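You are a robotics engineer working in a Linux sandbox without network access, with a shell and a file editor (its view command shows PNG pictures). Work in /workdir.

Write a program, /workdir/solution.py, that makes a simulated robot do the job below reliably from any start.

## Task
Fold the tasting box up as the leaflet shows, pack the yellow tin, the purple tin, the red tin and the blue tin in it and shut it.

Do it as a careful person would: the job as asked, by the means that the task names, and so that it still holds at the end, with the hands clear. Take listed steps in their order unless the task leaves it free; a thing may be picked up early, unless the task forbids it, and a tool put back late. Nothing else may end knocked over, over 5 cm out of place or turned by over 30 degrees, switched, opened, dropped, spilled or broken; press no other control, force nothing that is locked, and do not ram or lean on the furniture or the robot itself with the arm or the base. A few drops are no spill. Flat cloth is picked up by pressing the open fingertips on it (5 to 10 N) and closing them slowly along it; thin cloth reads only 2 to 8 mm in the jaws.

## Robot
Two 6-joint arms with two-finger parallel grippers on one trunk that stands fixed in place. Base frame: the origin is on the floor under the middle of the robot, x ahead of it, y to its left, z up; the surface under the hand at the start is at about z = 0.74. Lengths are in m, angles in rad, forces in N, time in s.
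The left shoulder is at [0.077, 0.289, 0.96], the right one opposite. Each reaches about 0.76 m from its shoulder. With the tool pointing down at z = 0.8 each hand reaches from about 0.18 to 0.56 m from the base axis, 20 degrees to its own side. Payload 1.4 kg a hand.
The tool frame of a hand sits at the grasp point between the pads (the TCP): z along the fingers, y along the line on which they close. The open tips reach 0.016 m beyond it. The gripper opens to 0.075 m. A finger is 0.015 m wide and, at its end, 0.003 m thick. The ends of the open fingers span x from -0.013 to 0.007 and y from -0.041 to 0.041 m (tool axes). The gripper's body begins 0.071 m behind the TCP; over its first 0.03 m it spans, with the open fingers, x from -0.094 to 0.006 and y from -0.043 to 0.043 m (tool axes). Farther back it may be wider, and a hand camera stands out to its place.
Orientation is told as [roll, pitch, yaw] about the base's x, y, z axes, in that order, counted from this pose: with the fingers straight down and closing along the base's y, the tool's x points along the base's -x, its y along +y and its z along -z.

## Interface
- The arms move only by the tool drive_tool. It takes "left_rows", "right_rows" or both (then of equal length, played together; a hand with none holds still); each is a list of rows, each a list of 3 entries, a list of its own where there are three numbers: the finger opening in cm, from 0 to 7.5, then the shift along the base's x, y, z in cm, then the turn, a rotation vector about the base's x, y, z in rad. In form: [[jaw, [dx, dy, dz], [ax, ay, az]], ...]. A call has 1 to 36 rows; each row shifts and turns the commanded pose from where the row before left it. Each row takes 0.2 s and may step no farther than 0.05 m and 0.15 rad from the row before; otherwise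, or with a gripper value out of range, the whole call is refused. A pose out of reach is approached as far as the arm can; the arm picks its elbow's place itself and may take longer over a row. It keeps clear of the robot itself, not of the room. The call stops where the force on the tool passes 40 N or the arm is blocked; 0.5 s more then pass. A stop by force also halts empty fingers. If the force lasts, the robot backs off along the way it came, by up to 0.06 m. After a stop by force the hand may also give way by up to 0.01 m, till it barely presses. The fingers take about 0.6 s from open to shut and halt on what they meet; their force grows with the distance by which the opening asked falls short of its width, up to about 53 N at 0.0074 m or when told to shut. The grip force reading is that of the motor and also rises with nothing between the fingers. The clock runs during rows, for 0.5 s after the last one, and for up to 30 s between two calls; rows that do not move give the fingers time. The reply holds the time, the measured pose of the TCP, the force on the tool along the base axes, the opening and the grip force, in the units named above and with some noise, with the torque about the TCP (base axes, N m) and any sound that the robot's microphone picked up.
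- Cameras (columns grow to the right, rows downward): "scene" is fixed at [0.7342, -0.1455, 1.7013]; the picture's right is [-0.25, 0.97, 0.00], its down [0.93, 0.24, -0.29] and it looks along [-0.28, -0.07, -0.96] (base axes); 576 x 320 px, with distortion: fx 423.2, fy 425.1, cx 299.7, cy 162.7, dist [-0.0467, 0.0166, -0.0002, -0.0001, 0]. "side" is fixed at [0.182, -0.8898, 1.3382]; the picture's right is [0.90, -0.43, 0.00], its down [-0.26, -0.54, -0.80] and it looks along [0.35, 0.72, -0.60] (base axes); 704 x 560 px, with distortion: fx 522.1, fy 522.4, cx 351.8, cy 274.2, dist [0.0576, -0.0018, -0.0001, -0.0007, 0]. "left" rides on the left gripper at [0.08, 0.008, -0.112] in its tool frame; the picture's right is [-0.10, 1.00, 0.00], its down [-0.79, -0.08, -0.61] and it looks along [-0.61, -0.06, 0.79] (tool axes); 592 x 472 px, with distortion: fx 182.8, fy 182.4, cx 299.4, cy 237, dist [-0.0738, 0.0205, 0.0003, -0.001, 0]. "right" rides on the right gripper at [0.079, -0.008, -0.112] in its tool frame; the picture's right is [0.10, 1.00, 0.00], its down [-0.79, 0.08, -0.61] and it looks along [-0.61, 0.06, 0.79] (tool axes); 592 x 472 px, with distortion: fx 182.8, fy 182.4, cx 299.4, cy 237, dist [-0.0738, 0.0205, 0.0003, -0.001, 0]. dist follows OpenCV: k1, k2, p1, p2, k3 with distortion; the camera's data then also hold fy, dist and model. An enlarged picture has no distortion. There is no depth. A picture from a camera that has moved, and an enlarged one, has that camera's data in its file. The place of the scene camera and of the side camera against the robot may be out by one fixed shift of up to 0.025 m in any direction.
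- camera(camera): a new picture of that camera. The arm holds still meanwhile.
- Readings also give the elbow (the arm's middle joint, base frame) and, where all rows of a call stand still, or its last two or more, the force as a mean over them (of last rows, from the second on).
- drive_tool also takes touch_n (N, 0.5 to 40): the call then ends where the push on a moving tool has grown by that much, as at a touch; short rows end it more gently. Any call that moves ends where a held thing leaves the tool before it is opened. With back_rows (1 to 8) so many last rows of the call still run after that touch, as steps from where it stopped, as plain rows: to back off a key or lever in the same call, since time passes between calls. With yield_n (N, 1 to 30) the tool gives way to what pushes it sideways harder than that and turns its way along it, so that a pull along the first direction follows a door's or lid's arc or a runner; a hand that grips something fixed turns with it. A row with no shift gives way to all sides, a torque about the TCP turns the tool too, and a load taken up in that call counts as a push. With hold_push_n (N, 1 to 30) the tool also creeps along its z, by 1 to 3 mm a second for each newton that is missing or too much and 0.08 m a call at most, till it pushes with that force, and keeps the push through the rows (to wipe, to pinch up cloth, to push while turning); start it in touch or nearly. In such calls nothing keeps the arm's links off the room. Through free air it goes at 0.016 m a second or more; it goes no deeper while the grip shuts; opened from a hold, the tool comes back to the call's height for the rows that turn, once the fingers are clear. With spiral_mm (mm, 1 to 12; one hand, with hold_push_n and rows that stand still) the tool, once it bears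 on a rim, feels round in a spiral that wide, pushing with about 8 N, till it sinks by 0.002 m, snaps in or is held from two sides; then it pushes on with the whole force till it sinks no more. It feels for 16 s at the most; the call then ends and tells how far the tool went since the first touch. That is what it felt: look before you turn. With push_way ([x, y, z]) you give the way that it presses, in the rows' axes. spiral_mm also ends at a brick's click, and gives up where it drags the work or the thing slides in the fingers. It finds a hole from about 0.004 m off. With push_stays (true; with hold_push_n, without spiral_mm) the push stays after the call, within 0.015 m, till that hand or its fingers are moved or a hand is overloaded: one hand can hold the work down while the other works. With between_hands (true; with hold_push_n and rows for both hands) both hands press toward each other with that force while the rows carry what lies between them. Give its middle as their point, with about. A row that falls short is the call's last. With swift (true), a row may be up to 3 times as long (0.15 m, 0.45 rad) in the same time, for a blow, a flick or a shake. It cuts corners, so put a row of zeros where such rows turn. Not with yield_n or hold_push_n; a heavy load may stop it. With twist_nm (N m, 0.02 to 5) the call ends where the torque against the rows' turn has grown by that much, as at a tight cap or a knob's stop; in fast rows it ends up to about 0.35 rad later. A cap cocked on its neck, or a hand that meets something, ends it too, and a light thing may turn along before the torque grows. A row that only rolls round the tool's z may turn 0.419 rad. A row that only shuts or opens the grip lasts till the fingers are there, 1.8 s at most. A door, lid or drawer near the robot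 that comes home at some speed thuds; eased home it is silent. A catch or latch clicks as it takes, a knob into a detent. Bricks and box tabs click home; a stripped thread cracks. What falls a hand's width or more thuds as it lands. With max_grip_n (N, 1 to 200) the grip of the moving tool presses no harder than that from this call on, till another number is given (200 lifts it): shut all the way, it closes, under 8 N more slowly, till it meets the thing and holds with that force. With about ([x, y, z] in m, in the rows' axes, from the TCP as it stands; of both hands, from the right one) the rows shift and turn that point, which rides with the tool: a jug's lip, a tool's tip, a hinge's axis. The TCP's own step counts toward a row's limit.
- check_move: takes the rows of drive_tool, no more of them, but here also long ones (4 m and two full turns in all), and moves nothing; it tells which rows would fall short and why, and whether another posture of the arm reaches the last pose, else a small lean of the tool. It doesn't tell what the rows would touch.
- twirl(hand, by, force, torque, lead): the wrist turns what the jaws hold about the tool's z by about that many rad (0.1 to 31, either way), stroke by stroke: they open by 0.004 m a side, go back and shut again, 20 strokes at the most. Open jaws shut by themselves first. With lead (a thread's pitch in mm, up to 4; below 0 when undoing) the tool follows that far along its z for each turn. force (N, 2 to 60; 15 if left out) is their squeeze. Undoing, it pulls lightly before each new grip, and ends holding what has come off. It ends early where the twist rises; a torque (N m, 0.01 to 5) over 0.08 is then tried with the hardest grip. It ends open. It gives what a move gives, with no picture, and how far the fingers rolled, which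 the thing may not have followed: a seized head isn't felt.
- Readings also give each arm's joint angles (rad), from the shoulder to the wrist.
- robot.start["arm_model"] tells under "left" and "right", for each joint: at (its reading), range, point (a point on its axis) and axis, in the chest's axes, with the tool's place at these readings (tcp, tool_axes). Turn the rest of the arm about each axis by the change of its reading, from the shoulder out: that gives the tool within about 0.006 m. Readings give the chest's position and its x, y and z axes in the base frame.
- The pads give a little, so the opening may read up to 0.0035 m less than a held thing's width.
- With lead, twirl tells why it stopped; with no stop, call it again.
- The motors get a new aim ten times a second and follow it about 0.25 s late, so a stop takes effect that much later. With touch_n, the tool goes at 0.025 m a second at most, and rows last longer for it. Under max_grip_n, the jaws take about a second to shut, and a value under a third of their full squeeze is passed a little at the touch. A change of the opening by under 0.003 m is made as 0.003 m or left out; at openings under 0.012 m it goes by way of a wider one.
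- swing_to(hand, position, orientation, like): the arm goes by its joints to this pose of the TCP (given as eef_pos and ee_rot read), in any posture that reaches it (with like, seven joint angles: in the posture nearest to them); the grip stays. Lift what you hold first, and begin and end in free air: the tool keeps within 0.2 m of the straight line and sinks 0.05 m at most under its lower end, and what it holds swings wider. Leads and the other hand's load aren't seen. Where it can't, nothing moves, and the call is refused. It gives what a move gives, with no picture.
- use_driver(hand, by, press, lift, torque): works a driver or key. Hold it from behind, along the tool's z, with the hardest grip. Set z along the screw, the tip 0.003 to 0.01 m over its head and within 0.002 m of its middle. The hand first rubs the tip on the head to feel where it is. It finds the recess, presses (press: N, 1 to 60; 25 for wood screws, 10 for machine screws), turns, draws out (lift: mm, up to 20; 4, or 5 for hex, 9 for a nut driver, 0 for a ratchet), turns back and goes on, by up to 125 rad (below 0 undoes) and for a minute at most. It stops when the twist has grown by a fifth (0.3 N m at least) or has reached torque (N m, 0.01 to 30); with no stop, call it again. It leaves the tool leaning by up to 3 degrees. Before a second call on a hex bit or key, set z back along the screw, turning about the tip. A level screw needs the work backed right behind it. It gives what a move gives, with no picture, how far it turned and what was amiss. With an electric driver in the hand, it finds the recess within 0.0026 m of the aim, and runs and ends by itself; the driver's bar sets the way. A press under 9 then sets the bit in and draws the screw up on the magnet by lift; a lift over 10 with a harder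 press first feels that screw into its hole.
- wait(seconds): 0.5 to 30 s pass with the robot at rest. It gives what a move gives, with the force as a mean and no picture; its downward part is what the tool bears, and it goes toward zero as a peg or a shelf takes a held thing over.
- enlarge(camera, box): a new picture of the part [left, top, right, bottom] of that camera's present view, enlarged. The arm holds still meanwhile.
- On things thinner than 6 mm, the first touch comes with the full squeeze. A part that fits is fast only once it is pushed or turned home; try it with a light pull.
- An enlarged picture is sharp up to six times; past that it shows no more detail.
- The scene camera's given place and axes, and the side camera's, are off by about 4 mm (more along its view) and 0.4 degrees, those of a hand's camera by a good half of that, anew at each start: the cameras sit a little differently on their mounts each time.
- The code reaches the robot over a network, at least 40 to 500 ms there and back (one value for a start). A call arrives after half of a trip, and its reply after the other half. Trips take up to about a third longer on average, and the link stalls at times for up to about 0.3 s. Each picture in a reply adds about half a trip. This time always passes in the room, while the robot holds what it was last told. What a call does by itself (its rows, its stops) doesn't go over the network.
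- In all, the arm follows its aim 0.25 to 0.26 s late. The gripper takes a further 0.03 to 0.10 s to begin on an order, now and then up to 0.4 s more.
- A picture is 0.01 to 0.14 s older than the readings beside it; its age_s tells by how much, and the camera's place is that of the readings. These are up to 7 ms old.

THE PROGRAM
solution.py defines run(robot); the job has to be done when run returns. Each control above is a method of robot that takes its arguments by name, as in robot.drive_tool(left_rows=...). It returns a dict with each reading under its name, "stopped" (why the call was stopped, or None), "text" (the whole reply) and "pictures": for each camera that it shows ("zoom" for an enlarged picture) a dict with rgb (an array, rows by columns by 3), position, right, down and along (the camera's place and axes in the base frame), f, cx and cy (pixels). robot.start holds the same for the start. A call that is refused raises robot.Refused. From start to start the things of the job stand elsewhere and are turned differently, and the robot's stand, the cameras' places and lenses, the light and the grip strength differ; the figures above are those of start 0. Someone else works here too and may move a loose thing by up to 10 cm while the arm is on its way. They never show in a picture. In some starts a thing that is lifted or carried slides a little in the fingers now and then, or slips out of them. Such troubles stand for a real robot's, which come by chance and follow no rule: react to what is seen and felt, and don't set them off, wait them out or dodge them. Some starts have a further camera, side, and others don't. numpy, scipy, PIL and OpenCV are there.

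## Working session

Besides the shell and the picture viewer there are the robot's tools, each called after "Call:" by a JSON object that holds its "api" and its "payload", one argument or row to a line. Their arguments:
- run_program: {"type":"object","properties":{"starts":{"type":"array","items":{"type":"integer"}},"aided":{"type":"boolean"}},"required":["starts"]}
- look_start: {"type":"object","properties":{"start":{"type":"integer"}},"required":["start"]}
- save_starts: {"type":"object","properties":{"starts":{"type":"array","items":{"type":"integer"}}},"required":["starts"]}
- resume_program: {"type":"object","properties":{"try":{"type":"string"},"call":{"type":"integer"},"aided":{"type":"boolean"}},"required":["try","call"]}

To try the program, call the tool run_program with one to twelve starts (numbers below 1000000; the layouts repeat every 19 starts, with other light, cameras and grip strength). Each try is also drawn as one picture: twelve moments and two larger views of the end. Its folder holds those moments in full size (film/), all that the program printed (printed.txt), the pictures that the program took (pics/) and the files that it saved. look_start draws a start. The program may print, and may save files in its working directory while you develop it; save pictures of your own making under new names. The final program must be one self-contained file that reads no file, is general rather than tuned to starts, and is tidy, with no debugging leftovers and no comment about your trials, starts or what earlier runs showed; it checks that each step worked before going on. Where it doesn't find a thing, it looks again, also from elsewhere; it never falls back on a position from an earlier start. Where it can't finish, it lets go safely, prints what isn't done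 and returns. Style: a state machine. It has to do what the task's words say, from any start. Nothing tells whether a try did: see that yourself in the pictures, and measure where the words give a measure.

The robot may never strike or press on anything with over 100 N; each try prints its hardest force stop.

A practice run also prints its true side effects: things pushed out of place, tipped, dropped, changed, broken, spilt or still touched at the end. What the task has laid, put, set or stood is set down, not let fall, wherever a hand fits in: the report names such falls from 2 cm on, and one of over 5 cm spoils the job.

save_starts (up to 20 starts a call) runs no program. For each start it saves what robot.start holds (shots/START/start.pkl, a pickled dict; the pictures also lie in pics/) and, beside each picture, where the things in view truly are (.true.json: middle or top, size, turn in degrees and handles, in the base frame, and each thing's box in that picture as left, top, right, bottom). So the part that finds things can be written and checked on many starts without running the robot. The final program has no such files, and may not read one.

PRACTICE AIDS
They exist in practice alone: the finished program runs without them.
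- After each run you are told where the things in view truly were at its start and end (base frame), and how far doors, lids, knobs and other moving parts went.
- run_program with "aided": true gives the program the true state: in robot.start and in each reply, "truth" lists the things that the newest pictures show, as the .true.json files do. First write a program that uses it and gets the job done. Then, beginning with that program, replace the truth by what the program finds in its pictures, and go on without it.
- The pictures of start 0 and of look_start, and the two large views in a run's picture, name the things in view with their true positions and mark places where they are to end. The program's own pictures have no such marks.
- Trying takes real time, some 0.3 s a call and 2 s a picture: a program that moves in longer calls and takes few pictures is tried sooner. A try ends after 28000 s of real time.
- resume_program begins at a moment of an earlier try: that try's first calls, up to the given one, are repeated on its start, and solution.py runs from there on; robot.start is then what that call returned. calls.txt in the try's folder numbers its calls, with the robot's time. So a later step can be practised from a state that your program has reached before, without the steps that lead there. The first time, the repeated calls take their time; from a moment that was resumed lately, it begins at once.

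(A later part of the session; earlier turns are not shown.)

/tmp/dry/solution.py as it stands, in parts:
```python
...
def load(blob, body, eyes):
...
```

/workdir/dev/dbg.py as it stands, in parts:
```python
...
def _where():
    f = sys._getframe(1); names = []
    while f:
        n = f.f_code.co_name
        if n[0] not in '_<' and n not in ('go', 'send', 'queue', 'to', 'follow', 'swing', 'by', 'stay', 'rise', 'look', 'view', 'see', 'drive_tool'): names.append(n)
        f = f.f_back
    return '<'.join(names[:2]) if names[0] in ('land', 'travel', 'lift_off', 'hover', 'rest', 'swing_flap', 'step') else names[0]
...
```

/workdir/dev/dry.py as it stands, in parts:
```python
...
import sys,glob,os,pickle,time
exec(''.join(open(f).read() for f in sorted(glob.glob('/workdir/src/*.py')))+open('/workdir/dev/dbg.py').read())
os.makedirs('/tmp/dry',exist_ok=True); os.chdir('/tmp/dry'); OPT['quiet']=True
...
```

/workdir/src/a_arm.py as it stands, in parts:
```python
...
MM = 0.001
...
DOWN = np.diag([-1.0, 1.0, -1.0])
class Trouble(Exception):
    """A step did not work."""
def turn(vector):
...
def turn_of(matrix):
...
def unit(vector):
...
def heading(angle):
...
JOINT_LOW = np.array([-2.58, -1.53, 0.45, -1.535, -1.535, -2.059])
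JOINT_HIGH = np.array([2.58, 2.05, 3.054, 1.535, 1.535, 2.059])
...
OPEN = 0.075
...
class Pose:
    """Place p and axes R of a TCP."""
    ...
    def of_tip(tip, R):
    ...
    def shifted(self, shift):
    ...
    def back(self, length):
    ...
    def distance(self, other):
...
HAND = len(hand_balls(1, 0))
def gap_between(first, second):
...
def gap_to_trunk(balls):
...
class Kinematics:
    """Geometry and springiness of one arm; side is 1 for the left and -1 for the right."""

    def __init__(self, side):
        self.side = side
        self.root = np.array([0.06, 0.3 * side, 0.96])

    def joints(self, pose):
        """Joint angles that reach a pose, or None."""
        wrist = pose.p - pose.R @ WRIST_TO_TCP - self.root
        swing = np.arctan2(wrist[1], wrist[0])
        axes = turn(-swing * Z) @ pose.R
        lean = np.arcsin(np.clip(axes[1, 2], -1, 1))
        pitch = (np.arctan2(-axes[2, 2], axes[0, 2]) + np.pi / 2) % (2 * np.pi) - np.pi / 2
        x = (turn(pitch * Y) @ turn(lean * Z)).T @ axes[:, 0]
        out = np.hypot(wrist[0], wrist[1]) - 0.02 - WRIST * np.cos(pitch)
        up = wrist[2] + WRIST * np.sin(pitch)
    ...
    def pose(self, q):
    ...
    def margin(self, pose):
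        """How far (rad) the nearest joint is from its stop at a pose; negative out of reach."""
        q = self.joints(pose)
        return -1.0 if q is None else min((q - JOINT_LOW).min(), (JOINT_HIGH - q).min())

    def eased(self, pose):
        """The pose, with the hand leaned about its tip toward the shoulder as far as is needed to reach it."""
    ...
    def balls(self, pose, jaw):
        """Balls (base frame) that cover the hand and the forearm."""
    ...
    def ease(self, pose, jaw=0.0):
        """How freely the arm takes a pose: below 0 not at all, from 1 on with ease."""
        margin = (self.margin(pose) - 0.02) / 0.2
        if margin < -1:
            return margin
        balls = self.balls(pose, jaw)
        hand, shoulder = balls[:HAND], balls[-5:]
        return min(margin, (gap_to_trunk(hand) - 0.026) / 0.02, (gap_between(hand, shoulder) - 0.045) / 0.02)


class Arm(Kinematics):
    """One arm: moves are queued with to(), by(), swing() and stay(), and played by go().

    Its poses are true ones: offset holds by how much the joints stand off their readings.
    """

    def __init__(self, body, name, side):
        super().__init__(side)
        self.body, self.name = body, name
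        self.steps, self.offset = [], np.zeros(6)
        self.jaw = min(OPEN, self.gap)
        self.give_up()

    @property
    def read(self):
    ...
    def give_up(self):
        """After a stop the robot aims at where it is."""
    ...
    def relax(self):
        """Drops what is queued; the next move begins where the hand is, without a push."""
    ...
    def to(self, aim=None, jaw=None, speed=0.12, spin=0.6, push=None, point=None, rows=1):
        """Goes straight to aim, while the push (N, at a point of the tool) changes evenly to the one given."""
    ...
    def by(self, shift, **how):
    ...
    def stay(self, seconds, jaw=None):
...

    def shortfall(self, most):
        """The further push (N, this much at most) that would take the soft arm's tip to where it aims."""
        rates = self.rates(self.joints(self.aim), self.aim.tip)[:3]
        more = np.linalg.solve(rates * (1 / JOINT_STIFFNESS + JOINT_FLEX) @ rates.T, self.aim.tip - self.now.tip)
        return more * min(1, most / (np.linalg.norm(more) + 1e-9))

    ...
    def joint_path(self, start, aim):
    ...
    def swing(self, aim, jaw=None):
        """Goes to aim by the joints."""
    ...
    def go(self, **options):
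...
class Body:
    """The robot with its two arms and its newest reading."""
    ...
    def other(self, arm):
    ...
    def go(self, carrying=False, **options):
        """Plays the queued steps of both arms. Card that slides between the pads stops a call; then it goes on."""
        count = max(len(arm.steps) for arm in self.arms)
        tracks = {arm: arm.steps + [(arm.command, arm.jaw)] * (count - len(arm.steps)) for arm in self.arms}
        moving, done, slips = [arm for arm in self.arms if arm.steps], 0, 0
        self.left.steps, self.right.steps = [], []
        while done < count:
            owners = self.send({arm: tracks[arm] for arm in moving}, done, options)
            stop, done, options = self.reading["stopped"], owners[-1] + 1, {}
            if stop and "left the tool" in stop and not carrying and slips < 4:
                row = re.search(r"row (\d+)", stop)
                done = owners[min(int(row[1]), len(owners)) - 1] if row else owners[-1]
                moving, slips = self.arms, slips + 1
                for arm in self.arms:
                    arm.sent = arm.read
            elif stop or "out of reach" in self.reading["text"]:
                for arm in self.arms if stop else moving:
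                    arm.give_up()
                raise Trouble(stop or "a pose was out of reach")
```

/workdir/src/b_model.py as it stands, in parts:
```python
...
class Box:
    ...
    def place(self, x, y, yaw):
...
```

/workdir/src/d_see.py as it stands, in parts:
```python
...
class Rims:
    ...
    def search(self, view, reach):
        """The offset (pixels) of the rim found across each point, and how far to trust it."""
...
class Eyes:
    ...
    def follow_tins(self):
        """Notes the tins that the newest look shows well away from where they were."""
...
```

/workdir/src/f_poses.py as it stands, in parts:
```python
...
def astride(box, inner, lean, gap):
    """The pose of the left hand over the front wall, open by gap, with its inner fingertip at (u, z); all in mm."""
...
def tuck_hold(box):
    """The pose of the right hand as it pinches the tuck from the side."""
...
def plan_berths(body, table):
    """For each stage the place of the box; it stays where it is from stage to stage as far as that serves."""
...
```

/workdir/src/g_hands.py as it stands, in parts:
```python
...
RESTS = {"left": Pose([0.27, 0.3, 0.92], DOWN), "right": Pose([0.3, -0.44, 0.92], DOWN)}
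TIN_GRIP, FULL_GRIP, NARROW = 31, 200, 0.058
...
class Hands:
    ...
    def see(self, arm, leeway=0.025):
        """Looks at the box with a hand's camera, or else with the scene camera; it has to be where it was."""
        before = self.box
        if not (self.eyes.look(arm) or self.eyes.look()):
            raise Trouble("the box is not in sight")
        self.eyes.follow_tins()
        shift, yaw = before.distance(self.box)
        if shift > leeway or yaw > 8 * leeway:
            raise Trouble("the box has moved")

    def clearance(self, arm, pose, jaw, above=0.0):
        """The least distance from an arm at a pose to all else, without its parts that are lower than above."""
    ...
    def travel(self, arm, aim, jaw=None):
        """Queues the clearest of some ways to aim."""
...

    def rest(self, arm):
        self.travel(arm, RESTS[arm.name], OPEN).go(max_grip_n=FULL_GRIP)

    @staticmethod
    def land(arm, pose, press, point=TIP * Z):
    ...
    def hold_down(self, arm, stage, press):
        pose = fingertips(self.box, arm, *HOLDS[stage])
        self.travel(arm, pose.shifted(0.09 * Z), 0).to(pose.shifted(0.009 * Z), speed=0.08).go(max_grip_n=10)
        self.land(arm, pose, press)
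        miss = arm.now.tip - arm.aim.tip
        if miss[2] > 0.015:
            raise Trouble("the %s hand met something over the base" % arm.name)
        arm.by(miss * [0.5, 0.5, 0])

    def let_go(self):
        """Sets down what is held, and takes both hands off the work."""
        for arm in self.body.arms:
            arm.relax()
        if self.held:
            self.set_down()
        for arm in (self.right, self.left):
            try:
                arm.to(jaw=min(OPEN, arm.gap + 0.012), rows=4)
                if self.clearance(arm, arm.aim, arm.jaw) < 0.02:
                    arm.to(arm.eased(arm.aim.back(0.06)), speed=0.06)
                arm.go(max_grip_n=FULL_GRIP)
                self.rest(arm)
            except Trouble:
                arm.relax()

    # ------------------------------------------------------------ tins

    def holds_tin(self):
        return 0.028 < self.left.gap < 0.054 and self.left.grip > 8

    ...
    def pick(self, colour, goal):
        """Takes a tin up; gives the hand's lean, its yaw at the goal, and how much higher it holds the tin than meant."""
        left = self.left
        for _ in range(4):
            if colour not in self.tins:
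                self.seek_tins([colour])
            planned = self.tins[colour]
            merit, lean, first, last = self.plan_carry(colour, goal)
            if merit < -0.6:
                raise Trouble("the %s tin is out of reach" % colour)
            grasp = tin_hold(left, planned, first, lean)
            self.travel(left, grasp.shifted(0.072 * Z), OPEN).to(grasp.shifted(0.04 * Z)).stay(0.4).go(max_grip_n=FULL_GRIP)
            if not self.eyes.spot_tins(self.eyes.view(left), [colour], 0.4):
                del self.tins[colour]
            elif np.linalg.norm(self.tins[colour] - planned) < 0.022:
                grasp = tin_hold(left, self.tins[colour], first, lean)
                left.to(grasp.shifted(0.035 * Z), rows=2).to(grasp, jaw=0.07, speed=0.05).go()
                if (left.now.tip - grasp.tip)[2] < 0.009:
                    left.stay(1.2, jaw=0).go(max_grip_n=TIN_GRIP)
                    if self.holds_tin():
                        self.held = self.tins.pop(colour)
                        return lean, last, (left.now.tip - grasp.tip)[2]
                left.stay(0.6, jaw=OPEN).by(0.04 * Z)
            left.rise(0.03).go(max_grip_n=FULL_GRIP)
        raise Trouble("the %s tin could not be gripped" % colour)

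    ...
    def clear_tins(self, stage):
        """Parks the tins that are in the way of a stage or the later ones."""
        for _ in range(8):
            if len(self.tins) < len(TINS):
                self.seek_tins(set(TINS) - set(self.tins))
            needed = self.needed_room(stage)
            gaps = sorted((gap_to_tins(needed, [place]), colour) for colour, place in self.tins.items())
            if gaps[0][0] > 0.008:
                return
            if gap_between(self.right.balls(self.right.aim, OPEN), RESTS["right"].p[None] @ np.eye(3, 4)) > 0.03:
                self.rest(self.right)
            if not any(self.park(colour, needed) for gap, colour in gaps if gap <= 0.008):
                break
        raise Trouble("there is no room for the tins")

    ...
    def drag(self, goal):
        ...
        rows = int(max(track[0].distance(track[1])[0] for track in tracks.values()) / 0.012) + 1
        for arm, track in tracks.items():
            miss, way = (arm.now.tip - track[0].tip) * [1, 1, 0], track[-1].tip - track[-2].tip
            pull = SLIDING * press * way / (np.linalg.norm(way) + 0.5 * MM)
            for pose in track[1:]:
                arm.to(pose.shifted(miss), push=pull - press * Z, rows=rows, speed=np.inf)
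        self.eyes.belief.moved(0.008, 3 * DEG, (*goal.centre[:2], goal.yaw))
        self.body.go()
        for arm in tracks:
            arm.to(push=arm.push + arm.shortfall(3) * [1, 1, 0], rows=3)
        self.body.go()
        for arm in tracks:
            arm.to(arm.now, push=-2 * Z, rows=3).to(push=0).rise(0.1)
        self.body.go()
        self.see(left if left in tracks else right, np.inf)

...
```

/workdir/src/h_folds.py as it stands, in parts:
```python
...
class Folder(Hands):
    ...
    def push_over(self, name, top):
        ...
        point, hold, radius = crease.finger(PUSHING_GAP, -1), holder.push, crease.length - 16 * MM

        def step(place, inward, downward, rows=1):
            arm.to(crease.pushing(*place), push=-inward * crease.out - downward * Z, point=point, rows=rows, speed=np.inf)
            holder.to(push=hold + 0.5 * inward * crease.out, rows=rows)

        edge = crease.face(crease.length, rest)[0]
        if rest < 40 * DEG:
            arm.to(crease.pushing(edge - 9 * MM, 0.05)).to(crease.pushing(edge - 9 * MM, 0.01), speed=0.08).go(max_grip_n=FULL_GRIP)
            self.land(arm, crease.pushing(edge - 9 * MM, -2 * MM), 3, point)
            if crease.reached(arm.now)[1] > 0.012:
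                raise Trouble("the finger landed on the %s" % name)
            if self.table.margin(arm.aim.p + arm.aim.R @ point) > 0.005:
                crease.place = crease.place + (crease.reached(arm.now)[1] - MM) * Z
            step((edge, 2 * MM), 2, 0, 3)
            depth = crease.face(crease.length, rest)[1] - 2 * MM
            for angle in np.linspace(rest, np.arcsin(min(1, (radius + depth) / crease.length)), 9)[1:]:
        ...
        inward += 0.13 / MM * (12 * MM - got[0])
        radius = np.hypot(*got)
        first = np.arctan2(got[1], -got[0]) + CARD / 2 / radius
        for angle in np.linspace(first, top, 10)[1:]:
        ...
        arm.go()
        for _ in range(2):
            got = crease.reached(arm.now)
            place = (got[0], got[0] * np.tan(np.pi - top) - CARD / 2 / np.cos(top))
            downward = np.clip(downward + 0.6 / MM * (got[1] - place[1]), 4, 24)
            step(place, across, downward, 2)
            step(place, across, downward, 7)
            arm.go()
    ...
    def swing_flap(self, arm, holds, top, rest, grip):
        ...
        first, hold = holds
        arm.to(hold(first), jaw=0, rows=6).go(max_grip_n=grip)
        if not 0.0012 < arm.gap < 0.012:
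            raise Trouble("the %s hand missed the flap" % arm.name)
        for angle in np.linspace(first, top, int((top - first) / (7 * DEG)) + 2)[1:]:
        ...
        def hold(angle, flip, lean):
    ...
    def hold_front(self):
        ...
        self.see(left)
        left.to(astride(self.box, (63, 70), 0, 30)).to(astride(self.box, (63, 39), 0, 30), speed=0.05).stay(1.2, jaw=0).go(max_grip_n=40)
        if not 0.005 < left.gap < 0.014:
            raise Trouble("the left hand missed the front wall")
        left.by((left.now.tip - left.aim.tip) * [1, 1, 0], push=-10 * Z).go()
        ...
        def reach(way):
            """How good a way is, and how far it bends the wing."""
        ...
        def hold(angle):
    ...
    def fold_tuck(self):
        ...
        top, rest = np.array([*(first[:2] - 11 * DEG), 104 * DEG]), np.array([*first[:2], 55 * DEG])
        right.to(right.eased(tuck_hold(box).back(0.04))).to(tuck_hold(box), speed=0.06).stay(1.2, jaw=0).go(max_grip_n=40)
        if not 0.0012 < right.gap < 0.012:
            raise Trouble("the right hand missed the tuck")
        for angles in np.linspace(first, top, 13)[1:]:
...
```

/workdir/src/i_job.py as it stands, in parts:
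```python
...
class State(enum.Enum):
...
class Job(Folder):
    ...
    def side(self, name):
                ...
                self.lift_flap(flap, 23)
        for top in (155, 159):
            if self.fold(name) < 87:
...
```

```bash
cd /workdir && cat > dev/p1.py <<'EOF'
def run(robot):
    import pickle
    body=Body(robot); rng=np.random.default_rng(1); out=[]
    def probe(arm,A,B,jaw,n=28):
        S=arm.read; poses=arm.joint_path(S,A); poses=[poses[int(k)] for k in np.linspace(0,len(poses)-1,9)[1:]]+[Pose(A.p+(B.p-A.p)*t,A.R) for t in np.arange(1,n+1)/n]
        rows=[]; p=S
        for q in poses: rows.append([jaw*100,((q.p-p.p)*100).tolist(),turn_of(q.R@p.R.T).tolist()]); p=q
        try: t=robot.check_move(**{arm.name+'_rows':rows})['text']
        except robot.Refused as e: t='REF '+str(e)
        o=body.other(arm); out.append((arm.name,jaw,[(q.p,q.R) for q in poses],t,(o.read.p,o.read.R,o.gap)))
    def rand_pose(arm,x,y,z):
        yaw=rng.choice([rng.uniform(-1.9,1.9),rng.normal(1.5*(-arm.side),0.15)]); a=rng.uniform(0,6.28); lean=abs(rng.normal(0,0.45))
        return Pose.of_tip(np.array([x,y,z]),turn(lean*heading(a))@turn(yaw*Z)@DOWN)
    body.left.swing(Pose([0.27,0.3,0.92],DOWN)); body.right.swing(Pose([0.3,-0.3,0.92],DOWN)); body.go()
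    k=0
    while k<330:
        arm=body.right if k%3 else body.left
        y=rng.uniform(-0.2,0.02) if arm is body.right else rng.uniform(-0.05,0.42); z=rng.uniform(0.70,0.84)
        A=rand_pose(arm,0.35,y,z); B=A.shifted(-0.196*X)
        if min(arm.margin(A),arm.margin(A.shifted(-0.12*X)))<0.05: continue
        probe(arm,A,B,rng.choice([0,0.075])); k+=1
    body.left.swing(Pose([0.35,0.05,0.86],turn(0.5*X)@turn(-1.5*Z)@DOWN),0); body.go(); k=0
    while k<120:
        arm=body.right; A=rand_pose(arm,rng.uniform(0.27,0.45),-0.2,rng.uniform(0.8,0.92)); B=A.shifted(0.224*Y)
        if min(arm.margin(A),arm.margin(A.shifted(0.15*Y)))<0.05: continue
        probe(arm,A,B,rng.choice([0,0.075])); k+=1
    pickle.dump(out,open('probe.pkl','wb')); print(out[0][3][:700]); print(out[-1][3][:700])
EOF
cat src/a_arm.py dev/p1.py > solution.py
```

```text
(no output)
```

Call:
{"api": "run_program", "payload": {
  "starts": [11]
}}

```text
start 11: the program ran to its end; ended at 216 s after 452 calls; force stops 0; side effects: none; picture: runs/054_start11/film.png
truly, at the start (base frame, m): tasting box middle [0.383, 0.035, 0.741], turned -145.0 degrees; tin middle [0.298, 0.361, 0.756], turned 149.0 degrees; tasting box inside top [0.384, 0.034, 0.743], turned -145.0 degrees; tin middle [0.373, 0.318, 0.756], turned -4.0 degrees; tin middle [0.58, 0.211, 0.756], turned 4.0 degrees; tin middle [0.441, 0.394, 0.756], turned -117.0 degrees; tasting box right side middle [0.295, -0.025, 0.741], turned to -0.0 degrees (shut 90.0, open 0.0); tasting box right front ear middle [0.234, 0.064, 0.741], turned to -0.0 degrees (shut 90.0, open 0.0); tasting box front wall middle [0.322, 0.123, 0.741], turned to -0.0 degrees (shut 90.0, open 0.0); tasting box right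 back ear middle [0.355, -0.112, 0.741], turned to 0.0 degrees (shut 90.0, open 0.0); tasting box wall top middle [0.306, 0.147, 0.741], turned to -0.0 degrees (shut 90.0, open 0.0); tasting box inner wall middle [0.29, 0.17, 0.741], turned to 0.0 degrees (shut 90.0, open 0.0); tasting box back wall middle [0.443, -0.052, 0.741], turned to -0.0 degrees (shut 90.0, open 0.0); tasting box left side middle [0.471, 0.096, 0.741], turned to -0.0 degrees (shut 90.0, open 0.0); tasting box left front ear middle [0.41, 0.184, 0.741], turned to -0.0 degrees (shut 90.0, open 0.0); tasting box right lid wing middle [0.424, -0.193, 0.741], turned to 0.0 degrees (shut 90.0, open 0.0)
truly, at the end (base frame, m): tasting box middle [0.383, 0.035, 0.741], turned -145.0 degrees; tin middle [0.298, 0.361, 0.756], turned 149.0 degrees; tasting box inside top [0.384, 0.034, 0.743], turned -145.0 degrees; tin middle [0.373, 0.318, 0.756], turned -4.0 degrees; tin middle [0.58, 0.211, 0.756], turned 4.0 degrees; tin middle [0.441, 0.394, 0.756], turned -117.0 degrees; tasting box right side middle [0.295, -0.025, 0.741], turned to -0.0 degrees (shut 90.0, open 0.0); tasting box front wall middle [0.322, 0.123, 0.741], turned to -0.0 degrees (shut 90.0, open 0.0); tasting box wall top middle [0.306, 0.147, 0.741], turned to -0.0 degrees (shut 90.0, open 0.0); tasting box back wall middle [0.443, -0.052, 0.741], turned to -0.0 degrees (shut 90.0, open 0.0); tasting box right front ear middle [0.234, 0.064, 0.741], turned to -0.0 degrees (shut 90.0, open 0.0); tasting box left side middle [0.471, 0.096, 0.741], turned to -0.0 degrees (shut 90.0, open 0.0); tasting box inner wall middle [0.29, 0.17, 0.741], turned to 0.0 degrees (shut 90.0, open 0.0); tasting box right back ear middle [0.355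, -0.112, 0.741], turned to 0.0 degrees (shut 90.0, open 0.0); tasting box left front ear middle [0.41, 0.184, 0.741], turned to -0.0 degrees (shut 90.0, open 0.0); tasting box left back ear middle [0.531, 0.008, 0.741], turned to 0.0 degrees (shut 90.0, open 0.0)
truly, parts that move: tasting box right side turns from 90 (shut) to 0 (open) degrees: -0 at the start, -0 to -0 on the way, -0 at the end; tasting box right front ear turns from 90 (shut) to 0 (open) degrees: -0 at the start, -0 to -0 on the way, -0 at the end; tasting box front wall turns from 90 (shut) to 0 (open) degrees: -0 at the start, -0 to -0 on the way, -0 at the end; tasting box right back ear turns from 90 (shut) to 0 (open) degrees: 0 at the start, 0 to 0 on the way, 0 at the end; tasting box wall top turns from 90 (shut) to 0 (open) degrees: -0 at the start, -0 to -0 on the way, -0 at the end; tasting box inner wall turns from 90 (shut) to 0 (open) degrees: 0 at the start, 0 to 0 on the way, 0 at the end; tasting box back wall turns from 90 (shut) to 0 (open) degrees: -0 at the start, -0 to -0 on the way, -0 at the end; tasting box left side turns from 90 (shut) to 0 (open) degrees: -0 at the start, -0 to -0 on the way, -0 at the end
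left hand would fall short: row 30, 31, 32, 33, 34, 35, 36 (row 30: the arm would meet the robot's body; short by 0.009 m and 0.0 rad; no clear posture reaches the last pose from here)
right hand would fall short: row 5, 6, 7, 8, 9, 10, 11, 12, 13, 14, 15, 16, 17, 18, 19, 20, 21, 22, 23, 24, 25, 26, 27, 28, 29, 30, 31, 32, 33, 34, 35, 36 (row 5: the arm would meet the other arm; short by 0.022 m and 0.122 rad; no clear posture reaches the last pose from here)
```

```bash
cd /workdir && cat > dev/p1a.py <<'EOF'
exec(open('/workdir/src/a_arm.py').read())
import pickle,collections
np.set_printoptions(precision=0,suppress=True,linewidth=170)
D=pickle.load(open('/workdir/runs/054_start11/probe.pkl','rb')); K={'left':Kinematics(1),'right':Kinematics(-1)}
B=[]; why=collections.Counter()
for name,jaw,P,t,o in D:
    m=re.search(r"\(row (\d+): ([^;]*); short by ([\d.]+) m",t)
    if not m: why['none']+=1; continue
    r=int(m[1])-1; why[m[2],r>8]+=1
    if r>8:
        p,R=P[r]; d=unit(P[r-1][0]-p); B.append((name,jaw,Pose(p+d*min(float(m[3]),0.007)*0.6,R),m[2],o))
if __name__=='__main__':
  print(why)
  for kind in ("the arm would meet the robot's body",'the arm would meet the other arm','the arm would meet itself'):
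    rows=[]
    for name,jaw,P,w,o in B:
        if w!=kind: continue
        k=K[name]; b=k.balls(P,jaw); ob=K['left' if name=='right' else 'right'].balls(Pose(*o[:2]),o[2])
        rows.append([k.side,jaw*1e3,*P.tip*1e3,gap_to_trunk(b[:HAND])*1e3,gap_between(b[:HAND],b[-5:])*1e3,gap_between(b,ob)*1e3,*(P.R[0]*100)])
    rows=np.array(rows)
    if len(rows):
        c=7 if 'other' in kind else 5
        print(kind,len(rows),np.percentile(rows[:,c],[0,5,25,50,75,95,100])); print(rows[np.argsort(-rows[:,c])[:14]])
EOF
python3 dev/p1a.py
```

```text
Counter({("the arm would meet the robot's body", True): 329, ('the arm would meet the other arm', False): 98, ('the arm would meet the other arm', True): 22, 'none': 1})
the arm would meet the robot's body 329 [-8. 12. 21. 24. 40. 57. 62.]
[[   1.    0.  212.   47.  822.   62.  142.  109.  -20.   98.   -2.]
 [   1.    0.  221.  293.  811.   62.   72.  466.  -15.   99.    7.]
 [   1.    0.  207.  147.  838.   60.  113.  244.    2.  100.    3.]
 [  -1.    0.  219.   10.  815.   60.  169.   95.  -19.  -98.   11.]
 [   1.    0.  228.   49.  839.   60.  139.  230.   14.   90.   41.]
 [   1.    0.  220.   63.  807.   60.  133.  157.  -59.   80.   10.]
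 [  -1.    0.  212.    8.  814.   60.  169.   86.  -17.  -99.   -1.]
 [  -1.    0.  212.   13.  807.   60.  174.  122.  -35.  -94.   -3.]
 [  -1.    0.  205. -166.  836.   59.  104.  289.   -0. -100.    1.]
 [  -1.    0.  221. -116.  802.   59.  122.  230.  -17.  -99.    4.]
 [  -1.    0.  214.  -55.  822.   59.  141.  130.  -10.  -99.    8.]
 [   1.    0.  207.   15.  816.   59.  170.  185.  -13.   99.   -9.]
 [   1.    0.  207.   26.  836.   58.  140.  175.  -37.   92.   12.]
 [  -1.    0.  235. -190.  823.   57.  102.  328.   26.  -93.   27.]]
the arm would meet the other arm 22 [-10.  -3.   2.   4.   7.  29.  40.]
[[  -1.    0.  405. -179.  918.  240.  169.   40.  -93.  -33.  -17.]
 [  -1.    0.  419. -132.  863.  234.  198.   29.  -89.  -41.  -22.]
 [  -1.    0.  343. -180.  862.  134.  148.   17.  -13.  -81.   57.]
 [  -1.    0.  354. -186.  845.  182.  215.   11.  -58.   81.    9.]
 [  -1.   75.  386. -180.  913.  213.  221.    9.  -55.   79.   28.]
 [  -1.   75.  374. -170.  808.  153.  193.    7.   -1.  -97.   25.]
 [  -1.   75.  329. -172.  858.  155.  194.    7.  -48.   85.  -22.]
 [  -1.    0.  324. -188.  819.  117.  138.    6.  -43.  -85.   30.]
 [  -1.    0.  356. -148.  834.   78.  126.    6.  -40.  -60.   69.]
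 [  -1.    0.  362. -172.  808.  152.  182.    6.  -16.  -93.   34.]
 [  -1.   75.  298. -180.  910.  151.  145.    4.  -86.   48.  -15.]
 [  -1.   75.  352. -180.  912.  197.  148.    4.  -87.   49.   -2.]
 [  -1.   75.  304. -179.  868.  137.  178.    3.  -72.   69.  -12.]
 [  -1.   75.  358. -180.  832.  189.  202.    3.  -81.   58.  -12.]]
```

```bash
cd /workdir && cat > dev/p1b.py <<'EOF'
__name__='x'; exec(open('/workdir/dev/p1a.py').read())
np.set_printoptions(precision=1)
S=[(K[n],j,P) for n,j,P,w,o in B if 'body' in w]
base=[k.balls(P,j)[:HAND] for k,j,P in S]
def gap(b,t):
    o=np.maximum(np.maximum(b[:,:3]-[t[0],0.42,t[1]],[-0.1,-0.42,t[2]]-b[:,:3]),0); return np.linalg.norm(o,axis=1)-b[:,3]
def extra(P,p):
    e=np.array([(p[0],s*p[1],p[2],p[3]) for s in(-1,1)]+[(p[7],s*p[8],p[9],p[10]) for s in(-1,1)])*MM; e[:,:3]=P.p+e[:,:3]@P.R.T; return e
def res(p): return np.array([gap(np.vstack([b,extra(P,p)]),p[4:7]*MM).min()/MM-22 for b,(k,j,P) in zip(base,S)])
for p0 in([-44,70,-90,12,140,840,780,-44,50,-100,15],[-60,70,-85,10,140,840,780,-20,70,-85,10]):
    f=least_squares(res,p0,loss='soft_l1',f_scale=2,diff_step=1e-3); print(f.x,np.percentile(f.fun,[0,2,10,50,90,98,100]))
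r=f.fun
for i in np.argsort(-r)[:8]: k,j,P=S[i]; print(round(r[i]),k.side,j,P.tip*1e3,P.R[0]*100,P.R[2]*100)
for i in np.argsort(r)[:8]: k,j,P=S[i]; b=np.vstack([base[i],extra(P,f.x)]); n=gap(b,f.x[4:7]*MM).argmin(); print(round(r[i]),k.side,j,P.tip*1e3,P.R[0]*100,(b[n,:3]-P.p)@P.R*1e3)
EOF
python3 dev/p1b.py
```

```text
[-13.6  25.5 -45.2  40.1 137.1 845.5 807.7 -74.2  45.3 -62.2  22.3] [-16.6  -9.   -4.4  -0.1   4.5   9.4  17.4]
[ -17.   -23.2  -47.1   43.2  137.7  845.2  806.3  143.4   32.3   76.6 -100.7] [-16.9  -9.3  -5.   -0.1   4.9  13.5  17.8]
18 -1 0.0 [ 199.  -163.4  828.2] [-29.2  90.6 -30.6] [-16.6 -36.3 -91.7]
17 -1 0.0 [240.4 -97.3 707.5] [ 12.2 -99.    6.9] [-16.4  -8.9 -98.2]
15 -1 0.0 [199.6 -79.  836.6] [-20.6  95.1 -23.2] [ 12.7 -20.9 -97. ]
14 -1 0.0 [192.6  12.1 818.9] [-72.6 -64.4 -24.1] [ -8.3  43.1 -89.9]
14 1 0.0 [198.4 196.5 811.9] [ -7.3 -87.5 -47.9] [  4.5  47.7 -87.8]
14 -1 0.0 [248.  -38.4 700.6] [  5.7 -96.7  24.9] [-36.8 -25.2 -89.5]
14 1 0.0 [183.8 164.7 838.2] [-93.5 -35.4   0.4] [ -2.6   5.7 -99.8]
13 -1 0.0 [234.  -52.9 723.7] [ 22.5 -96.8 -11. ] [-14.    8.  -98.7]
-17 1 0.0 [172.2  32.1 767.3] [-99.9   1.4   4.6] [-17.  -23.2 -47.1]
-12 -1 0.075 [178.6 -26.8 750.4] [-98.7 -16.    0.8] [-17.   23.2 -47.1]
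-12 -1 0.075 [193.2  11.4 710.8] [-27.2 -96.2   0.7] [-17.   23.2 -47.1]
-11 -1 0.075 [ 200.2 -171.2  710.4] [-12.8 -99.1   4.6] [-17.   23.2 -47.1]
-10 -1 0.075 [165.2 -52.2 755.4] [-92.9  24.5 -27.6] [-17.  -23.2 -47.1]
-10 -1 0.075 [ 214.2 -144.7  710.5] [-20.6 -95.3  22.1] [ -6.  34. -81.]
-10 -1 0.0 [ 183.8 -157.8  775.2] [-98.2  18.    5.2] [-17.  -23.2 -47.1]
-9 -1 0.075 [ 186.2 -170.9  742.7] [-93.9  34.3   0.3] [-17.  -23.2 -47.1]
```

```bash
cd /workdir && sed -i 's/S=\[(K\[n\],j,P) for/S=[(K[n],0.075,P) for/' dev/p1b.py && cat >> dev/p1b.py <<'EOF'
print('plain',np.percentile([gap_to_trunk(b)*1e3 for b in base],[0,2,10,50,90,98,100]))
EOF
python3 dev/p1b.py
```

```text
[-15.9  12.4 -70.2  16.7 139.8 845.1 808.4 -49.5  39.9 -91.7   0.8] [-12.5  -6.3  -4.1   0.1   3.    5.4   7.7]
[ -502.    212.9 -1143.3  -249.2   139.8   845.1   808.4   481.1   516.1   348.6  -700.3] [-12.5  -6.3  -4.1   0.1   3.    5.4   7.7]
8 1 0.075 [232.8  46.  832.7] [15.4 97.5 15.9] [-72.9  22.1 -64.8]
7 1 0.075 [220.  320.7 784.7] [-45.   89.3  -2.1] [ -7.4  -6.1 -99.5]
7 1 0.075 [220.   62.9 806.9] [-58.8  80.2  10.2] [  5.3  16.5 -98.5]
6 1 0.075 [228.2  61.8 798.5] [-41.2  90.1  13.2] [ -1.2  14.  -99. ]
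6 -1 0.075 [213.  -80.3 784.5] [-84.1 -50.8  18.8] [-21.9   0.1 -97.6]
5 1 0.075 [239.8 242.4 788. ] [11.9 99.2  5.1] [  7.7   4.2 -99.6]
5 1 0.075 [198.4 -16.6 789.2] [-88.4 -46.8   1.9] [  5.8 -15.1 -98.7]
5 1 0.075 [228.2 224.1 774.8] [ 26.   94.2 -21.1] [  9.4 -24.3 -96.6]
-13 -1 0.075 [193.2  11.4 710.8] [-27.2 -96.2   0.7] [ -6.  34. -81.]
-11 -1 0.075 [ 200.2 -171.2  710.4] [-12.8 -99.1   4.6] [ -6.  34. -81.]
-11 -1 0.075 [ 214.2 -144.7  710.5] [-20.6 -95.3  22.1] [ -6.  34. -81.]
-8 -1 0.075 [ 199.6 -184.8  712.6] [-30.4 -95.1   5. ] [ -6.  34. -81.]
-8 -1 0.075 [270.2 -73.9 754.3] [-93.6  29.9  18.6] [  88.   -8. -121.]
-7 -1 0.075 [ 206.6 -123.5  711.6] [-31.8 -94.1  11.9] [ -6.  34. -81.]
-6 1 0.075 [235.2  18.4 713.7] [-98.5   5.2 -16.2] [  88.    8. -121.]
-6 1 0.075 [256.2 392.9 734.5] [-88.3 -46.5   6.4] [  88.    8. -121.]
plain [-8.2  1.  16.6 22.  25.8 29.3 31.9]
```

```bash
cd /workdir && python3 - <<'EOF'
import re
def sub(f,a,b,n=1):
    s=open(f).read(); assert s.count(a)>=1,(f,a); assert n==0 or s.count(a)==n,(f,a,s.count(a)); open(f,'w').write(s.replace(a,b))
A='src/a_arm.py'
sub(A,'''    """Geometry and springiness of one arm; side is 1 for the left and -1 for the right."""

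    def __init__(self, side):
        self.side = side
''','''    """Geometry and springiness of one arm; side is 1 for the left and -1 for the right.

    Its poses are true ones: offset holds by how much the joints stand off their readings.
    """

    def __init__(self, side):
        self.side, self.offset = side, np.zeros(6)
''')
sub(A,"min((q - JOINT_LOW).min(), (JOINT_HIGH - q).min())","min((q - self.offset - JOINT_LOW).min(), (JOINT_HIGH - q + self.offset).min())")
sub(A,'''        balls = self.balls(pose, jaw)
        hand, shoulder = balls[:HAND], balls[-5:]
        return min(margin, (gap_to_trunk(hand) - 0.026) / 0.02,''','''        balls = self.balls(self.pose(self.joints(pose) - self.offset), jaw)
        hand, shoulder = balls[:HAND], balls[-5:]
        return min(margin, (gap_to_trunk(hand) - 0.032) / 0.02,''')
sub(A,'''    """One arm: moves are queued with to(), by(), swing() and stay(), and played by go().

    Its poses are true ones: offset holds by how much the joints stand off their readings.
    """
''','''    """One arm: moves are queued with to(), by(), swing() and stay(), and played by go()."""
''')
sub(A,'''        self.steps, self.offset = [], np.zeros(6)
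        self.jaw = min(OPEN, self.gap)
''','''        self.jaw = min(OPEN, self.gap)
''')
sub(A,'''    def shortfall(self, most):''','''    def clamp(self, grip):
        """Plays what is queued, then shuts the fingers and waits till they stand still."""
        self.to(jaw=0, rows=5).go(max_grip_n=grip)
        for _ in range(6):
            gap = self.gap
            if self.grip > 0.6 * min(grip, 30):
                break
            self.stay(0.6).go()
            if gap - self.gap < 0.7 * MM:
                break
        return self.gap

    def shortfall(self, most):''')
sub(A,'''            elif stop or "out of reach" in self.reading["text"]:
                for arm in self.arms if stop else moving:
                    arm.give_up()
                raise Trouble(stop or "a pose was out of reach")
''','''            elif stop:
                for arm in self.arms:
                    arm.give_up()
                raise Trouble(stop)
            for name, rows in re.findall(r"(\\w+) hand out of reach.*?: row ([\\d, ]+)", self.reading["text"]):
                arm, rows = getattr(self, name), [int(row) for row in rows.split(",")]
                if rows[-1] == len(owners):
                    arm.sent = tracks[arm][max(0, owners[rows[0] - 1] - 1)][0]
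                    raise Trouble("the %s hand fell short" % name)
''')
G='src/g_hands.py'
sub(G,'''                if self.clearance(arm, arm.aim, arm.jaw) < 0.02:
                    arm.to(arm.eased(arm.aim.back(0.06)), speed=0.06)
                arm.go(max_grip_n=FULL_GRIP)
                self.rest(arm)
            except Trouble:
                arm.relax()
''','''                if self.clearance(arm, arm.aim, arm.jaw) < 0.02:
                    away = np.clip(0.05 - gap_to_trunk(arm.balls(arm.aim, arm.jaw)), 0, 0.02) * X
                    arm.to(arm.eased(arm.aim.back(0.06).shifted(away)), speed=0.06)
                arm.go(max_grip_n=FULL_GRIP)
                for _ in range(2):
                    self.rest(arm)
                    if arm.read.distance(arm.sent)[0] > 0.008:
                        arm.give_up()
            except Trouble:
                arm.relax()
''')
sub(G,'''                    left.stay(1.2, jaw=0).go(max_grip_n=TIN_GRIP)
''','''                    left.clamp(TIN_GRIP)
''')
sub(G,'''        for arm in tracks:
            arm.to(push=arm.push + arm.shortfall(3) * [1, 1, 0], rows=3)
        self.body.go()
''','''        for _ in range(2):
            for arm in tracks:
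                arm.to(push=arm.push + arm.shortfall(2) * [1, 1, 0], rows=3)
            self.body.go()
''')
sub(G,'''            if gap_between(self.right.balls(self.right.aim, OPEN), RESTS["right"].p[None] @ np.eye(3, 4)) > 0.03:
                self.rest(self.right)
''','''            self.rest(self.right)
''')
sub(G,'''    def rest(self, arm):
        self.travel(arm, RESTS[arm.name], OPEN).go(max_grip_n=FULL_GRIP)
''','''    def rest(self, arm):
        if max(arm.aim.distance(RESTS[arm.name])) > 0.01:
            self.travel(arm, RESTS[arm.name], OPEN).go(max_grip_n=FULL_GRIP)
''')
sub(G,'''        self.travel(arm, pose.shifted(0.09 * Z), 0).to(pose.shifted(0.009 * Z), speed=0.08).go(max_grip_n=10)
''','''        self.travel(arm, pose.shifted(0.09 * Z), 0).go(max_grip_n=FULL_GRIP)
        arm.to(pose.shifted(0.009 * Z), speed=0.08).go()
''')
H='src/h_folds.py'
sub(H,'''        arm.to(hold(first), jaw=0, rows=6).go(max_grip_n=grip)
        if not 0.0012 < arm.gap < 0.012:
''','''        if not 0.0012 < arm.to(hold(first), jaw=0.012, rows=5).clamp(grip) < 0.012:
''')
sub(H,'''        left.to(astride(self.box, (63, 70), 0, 30)).to(astride(self.box, (63, 39), 0, 30), speed=0.05).stay(1.2, jaw=0).go(max_grip_n=40)
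        if not 0.005 < left.gap < 0.014:
''','''        left.to(astride(self.box, (63, 70), 0, 30)).to(astride(self.box, (63, 39), 0, 30), speed=0.05)
        if not 0.005 < left.clamp(40) < 0.014:
''')
sub(H,'''.to(tuck_hold(box), speed=0.06).stay(1.2, jaw=0).go(max_grip_n=40)
        if not 0.0012 < right.gap < 0.012:
''','''.to(tuck_hold(box), speed=0.06)
        if not 0.0012 < right.clamp(40) < 0.012:
''')
sub(H,"downward + 0.6 / MM * (got[1] - place[1]), 4, 24)","downward + 1.0 / MM * (got[1] - place[1]), 4, 26)")
sub(H,"step(place, across, downward, 7)","step(place, across, downward, 9)")
I='src/i_job.py'
sub(I,"for top in (155, 159):","for top in (158, 163):")
sub(I,'''            self.eyes.follow_tins()

    def survey''','''            self.eyes.follow_tins()
        if self.state in (State.RIGHT_SIDE, State.LEFT_SIDE):
            self.berths = plan_berths(self.body, self.table)

    def survey''')
EOF
grep -n "max_grip_n=10\|max_grip_n=1[0-9]" src/*.py | cut -c1-170; grep -h "out of reach" runs/053_start11/log.txt runs/0[0-4]*/printed.txt | head -20 | cut -c1-150 | sort | uniq | head
```

```text
src/g_hands.py:275:        self.travel(left, RESTS["left"].shifted(-0.08 * Y), 0).go(max_grip_n=10)
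src/g_hands.py:277:        self.travel(right, tracks[right][0].shifted(0.07 * Z), 0).go(max_grip_n=10)
src/g_hands.py:281:            self.travel(left, track[0].shifted(0.07 * Z)).go(max_grip_n=10)
src/h_folds.py:42:                arm.stay(1.2).go(max_grip_n=15)
src/h_folds.py:182:        left.to(astride(self.box, (75, 60), 0, 0).shifted(shift), speed=0.05).go(max_grip_n=10)
src/h_folds.py:238:        self.travel(right, under(14, 270, 40), 0).to(under(2.5, 261, 42), speed=0.08).go(max_grip_n=10)
src/h_folds.py:300:        left.to(astride(self.box, (74, 62), 50, 0), jaw=0).go(max_grip_n=10)
src/h_folds.py:330:        self.travel(right, right.eased(under(-290, 120)), 0).to(under(-200, 38)).to(under(-155, 10), speed=0.06).go(max_grip_n=10)
    raise Trouble(stop or "a pose was out of reach")
   * t112 right hand out of reach, approached as far as the arm can: row 7 (row 7: the arm would meet the robot's body; 
   * t114 right hand out of reach, approached as far as the arm can: row 5 (row 5: the arm would meet the robot's body; 
   * t74 right hand out of reach, approached as far as the arm can: row 6 (row 6: the arm would meet the robot's body; 
   * t76 right hand out of reach, approached as far as the arm can: row 5 (row 5: the arm would meet the robot's body; 
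   * t89 right hand out of reach, approached as far as the arm can: row 2 (row 2: the arm would meet the robot's body; 
TROUBLE right_side t112 ['land', 'go', 'go']: a pose was out of reach
TROUBLE right_side t74 ['land', 'go', 'go']: a pose was out of reach
TROUBLE right_side t89 ['meet_edge', 'go', 'go']: a pose was out of reach
l t16.2 pos [ 0.4272 -0.0015  0.8934] err [-41.7  53.8 119. ] [ 5.8 -0.4 20.9] F [0.8, 0.8, 0.4] gap 0.0 44.1  ['left hand out of reach, approached as
```

```bash
cd /workdir && grep -oh "as far as the arm can: row [0-9, ]*([^)]*" -r runs/*/printed.txt runs/*/log.txt | cut -c23-130 | sort | uniq -c | sort -rn | head -14; sed -n 28,36p runs/053_start11/calls.txt; grep -n "meet_edge\|land<meet" runs/053_start11/log.txt | cut -c1-60
```

```text
      2  row 5 (row 5: the arm would meet the robot's body; 
      2  row 2 (row 2: joint 4 at its end (1 is at the shoulder
      1  row 9 (row 9: the arm would meet the other arm; short by 0.015 m and 0.017 rad
      1  row 7 (row 7: the arm would meet the robot's body; 
      1  row 7 (row 7: the arm would meet the other arm; short by 0.005 m and 0.07 rad
      1  row 6 (row 6: the arm would meet the robot's body; 
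      1  row 2 (row 2: the arm would meet the robot's body; short by 0.006 m and 0.0 rad
      1  row 2 (row 2: the arm would meet the robot's body; 
      1  row 12 (row 12: joint 4 at its end (1 is at the shoulder
      1  row 10 (row 10: the arm would meet the robot's body; short by 0.016 m and 0.07 rad
      1  row 1 (row 1: the arm would meet the robot's body; short by 0.006 m and 0.0 rad
      1  row 1 (row 1: the arm would meet the other arm; short by 0.004 m and 0.0 rad
28 69.1 s drive_tool
29 69.5 s camera
30 71.8 s drive_tool
31 74.0 s drive_tool
32 76.0 s drive_tool
33 77.8 s drive_tool
34 79.8 s drive_tool
35 80.3 s camera
36 81.4 s camera
36:  72 meet_edge R g74.6/0 at 1,99,11 P 0,0,0 F -1,0,1 off 
38:  74 land<meet_edge R g74.4/0 at 0,103,-0 P 0,0,0 F -1,-3
52:  89 meet_edge R g74.6/0 at -7,116,36 P 0,0,0 F 0,-1,0 of
53:TROUBLE right_side t89 ['meet_edge', 'go', 'go']: a pose 
65: 110 meet_edge R g74.6/0 at 2,103,6 P 0,0,0 F 3,-0,-1 off
67: 112 land<meet_edge R g74.4/0 at 3,104,0 P 0,0,0 F 0,-1,2
```

```bash
cd /workdir && cat > dev/ed.py <<'EOF'
import os
os.chdir('/workdir')
A,B,D,E,F,G,H,I=['src/'+f for f in 'a_arm.py b_model.py d_see.py e_room.py f_poses.py g_hands.py h_folds.py i_job.py'.split()]
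def sub(f,a,b,n=1):
    s=open(f).read(); assert s.count(a)>=1,('missing',f,a[:80]); assert n==0 or s.count(a)==n,(s.count(a),f,a[:80]); open(f,'w').write(s.replace(a,b))
def between(f,a,b,new):
    """replaces from the start of a up to the start of b"""
    s=open(f).read(); assert s.count(a)==1,(s.count(a),f,a[:80]); i=s.index(a); j=s.index(b,i+1) if b else len(s); open(f,'w').write(s[:i]+new+s[j:])
EOF
python3 - <<'EOF'
exec(open('/workdir/dev/ed.py').read())
between(A,'            for name, rows in re.findall(r"(\\w+) hand out',None,'''            elif short := re.search(r"(\\w+) hand out of reach.*?row (\\d+)", self.reading["text"]):
                index = owners[min(int(short[2]), len(owners)) - 1]
                for arm in moving:
                    arm.sent = tracks[arm][max(0, index - (arm.name == short[1]))][0]
                raise Trouble("the %s hand fell short" % short[1])
''')
sub(G,"-0.08 * Y), 0).go(max_grip_n=10)","-0.08 * Y), 0).go(max_grip_n=FULL_GRIP)")
sub(G,"shifted(0.07 * Z), 0).go(max_grip_n=10)","shifted(0.07 * Z), 0).go(max_grip_n=FULL_GRIP)")
sub(G,"shifted(0.07 * Z)).go(max_grip_n=10)","shifted(0.07 * Z)).go()")
sub(H,"speed=0.05).go(max_grip_n=10)","speed=0.05).go(max_grip_n=FULL_GRIP)")
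sub(H,"speed=0.08).go(max_grip_n=10)","speed=0.08).go(max_grip_n=FULL_GRIP)")
sub(H,"jaw=0).go(max_grip_n=10)","jaw=0, rows=5).go(max_grip_n=FULL_GRIP)")
sub(H,"speed=0.06).go(max_grip_n=10)","speed=0.06).go(max_grip_n=FULL_GRIP)")
sub('dev/dbg.py',"'see', 'drive_tool')","'see', 'drive_tool', 'clamp')")
EOF
python3 dev/dry.py 11 3 | grep -v "^The box"; dev/b.py fix=True tries=2
```

```text
--- 11
END DONE t605 real 23 cpu 24 looks 49
   carries 4 drags 1
--- 3
!! fold_ear l [0.457 0.022 0.783] {'leaflet': -1}
!! carry l [0.527 0.117 0.824] {'leaflet': -2}
END DONE t632 real 27 cpu 51 looks 52
   carries 5 drags 3
```

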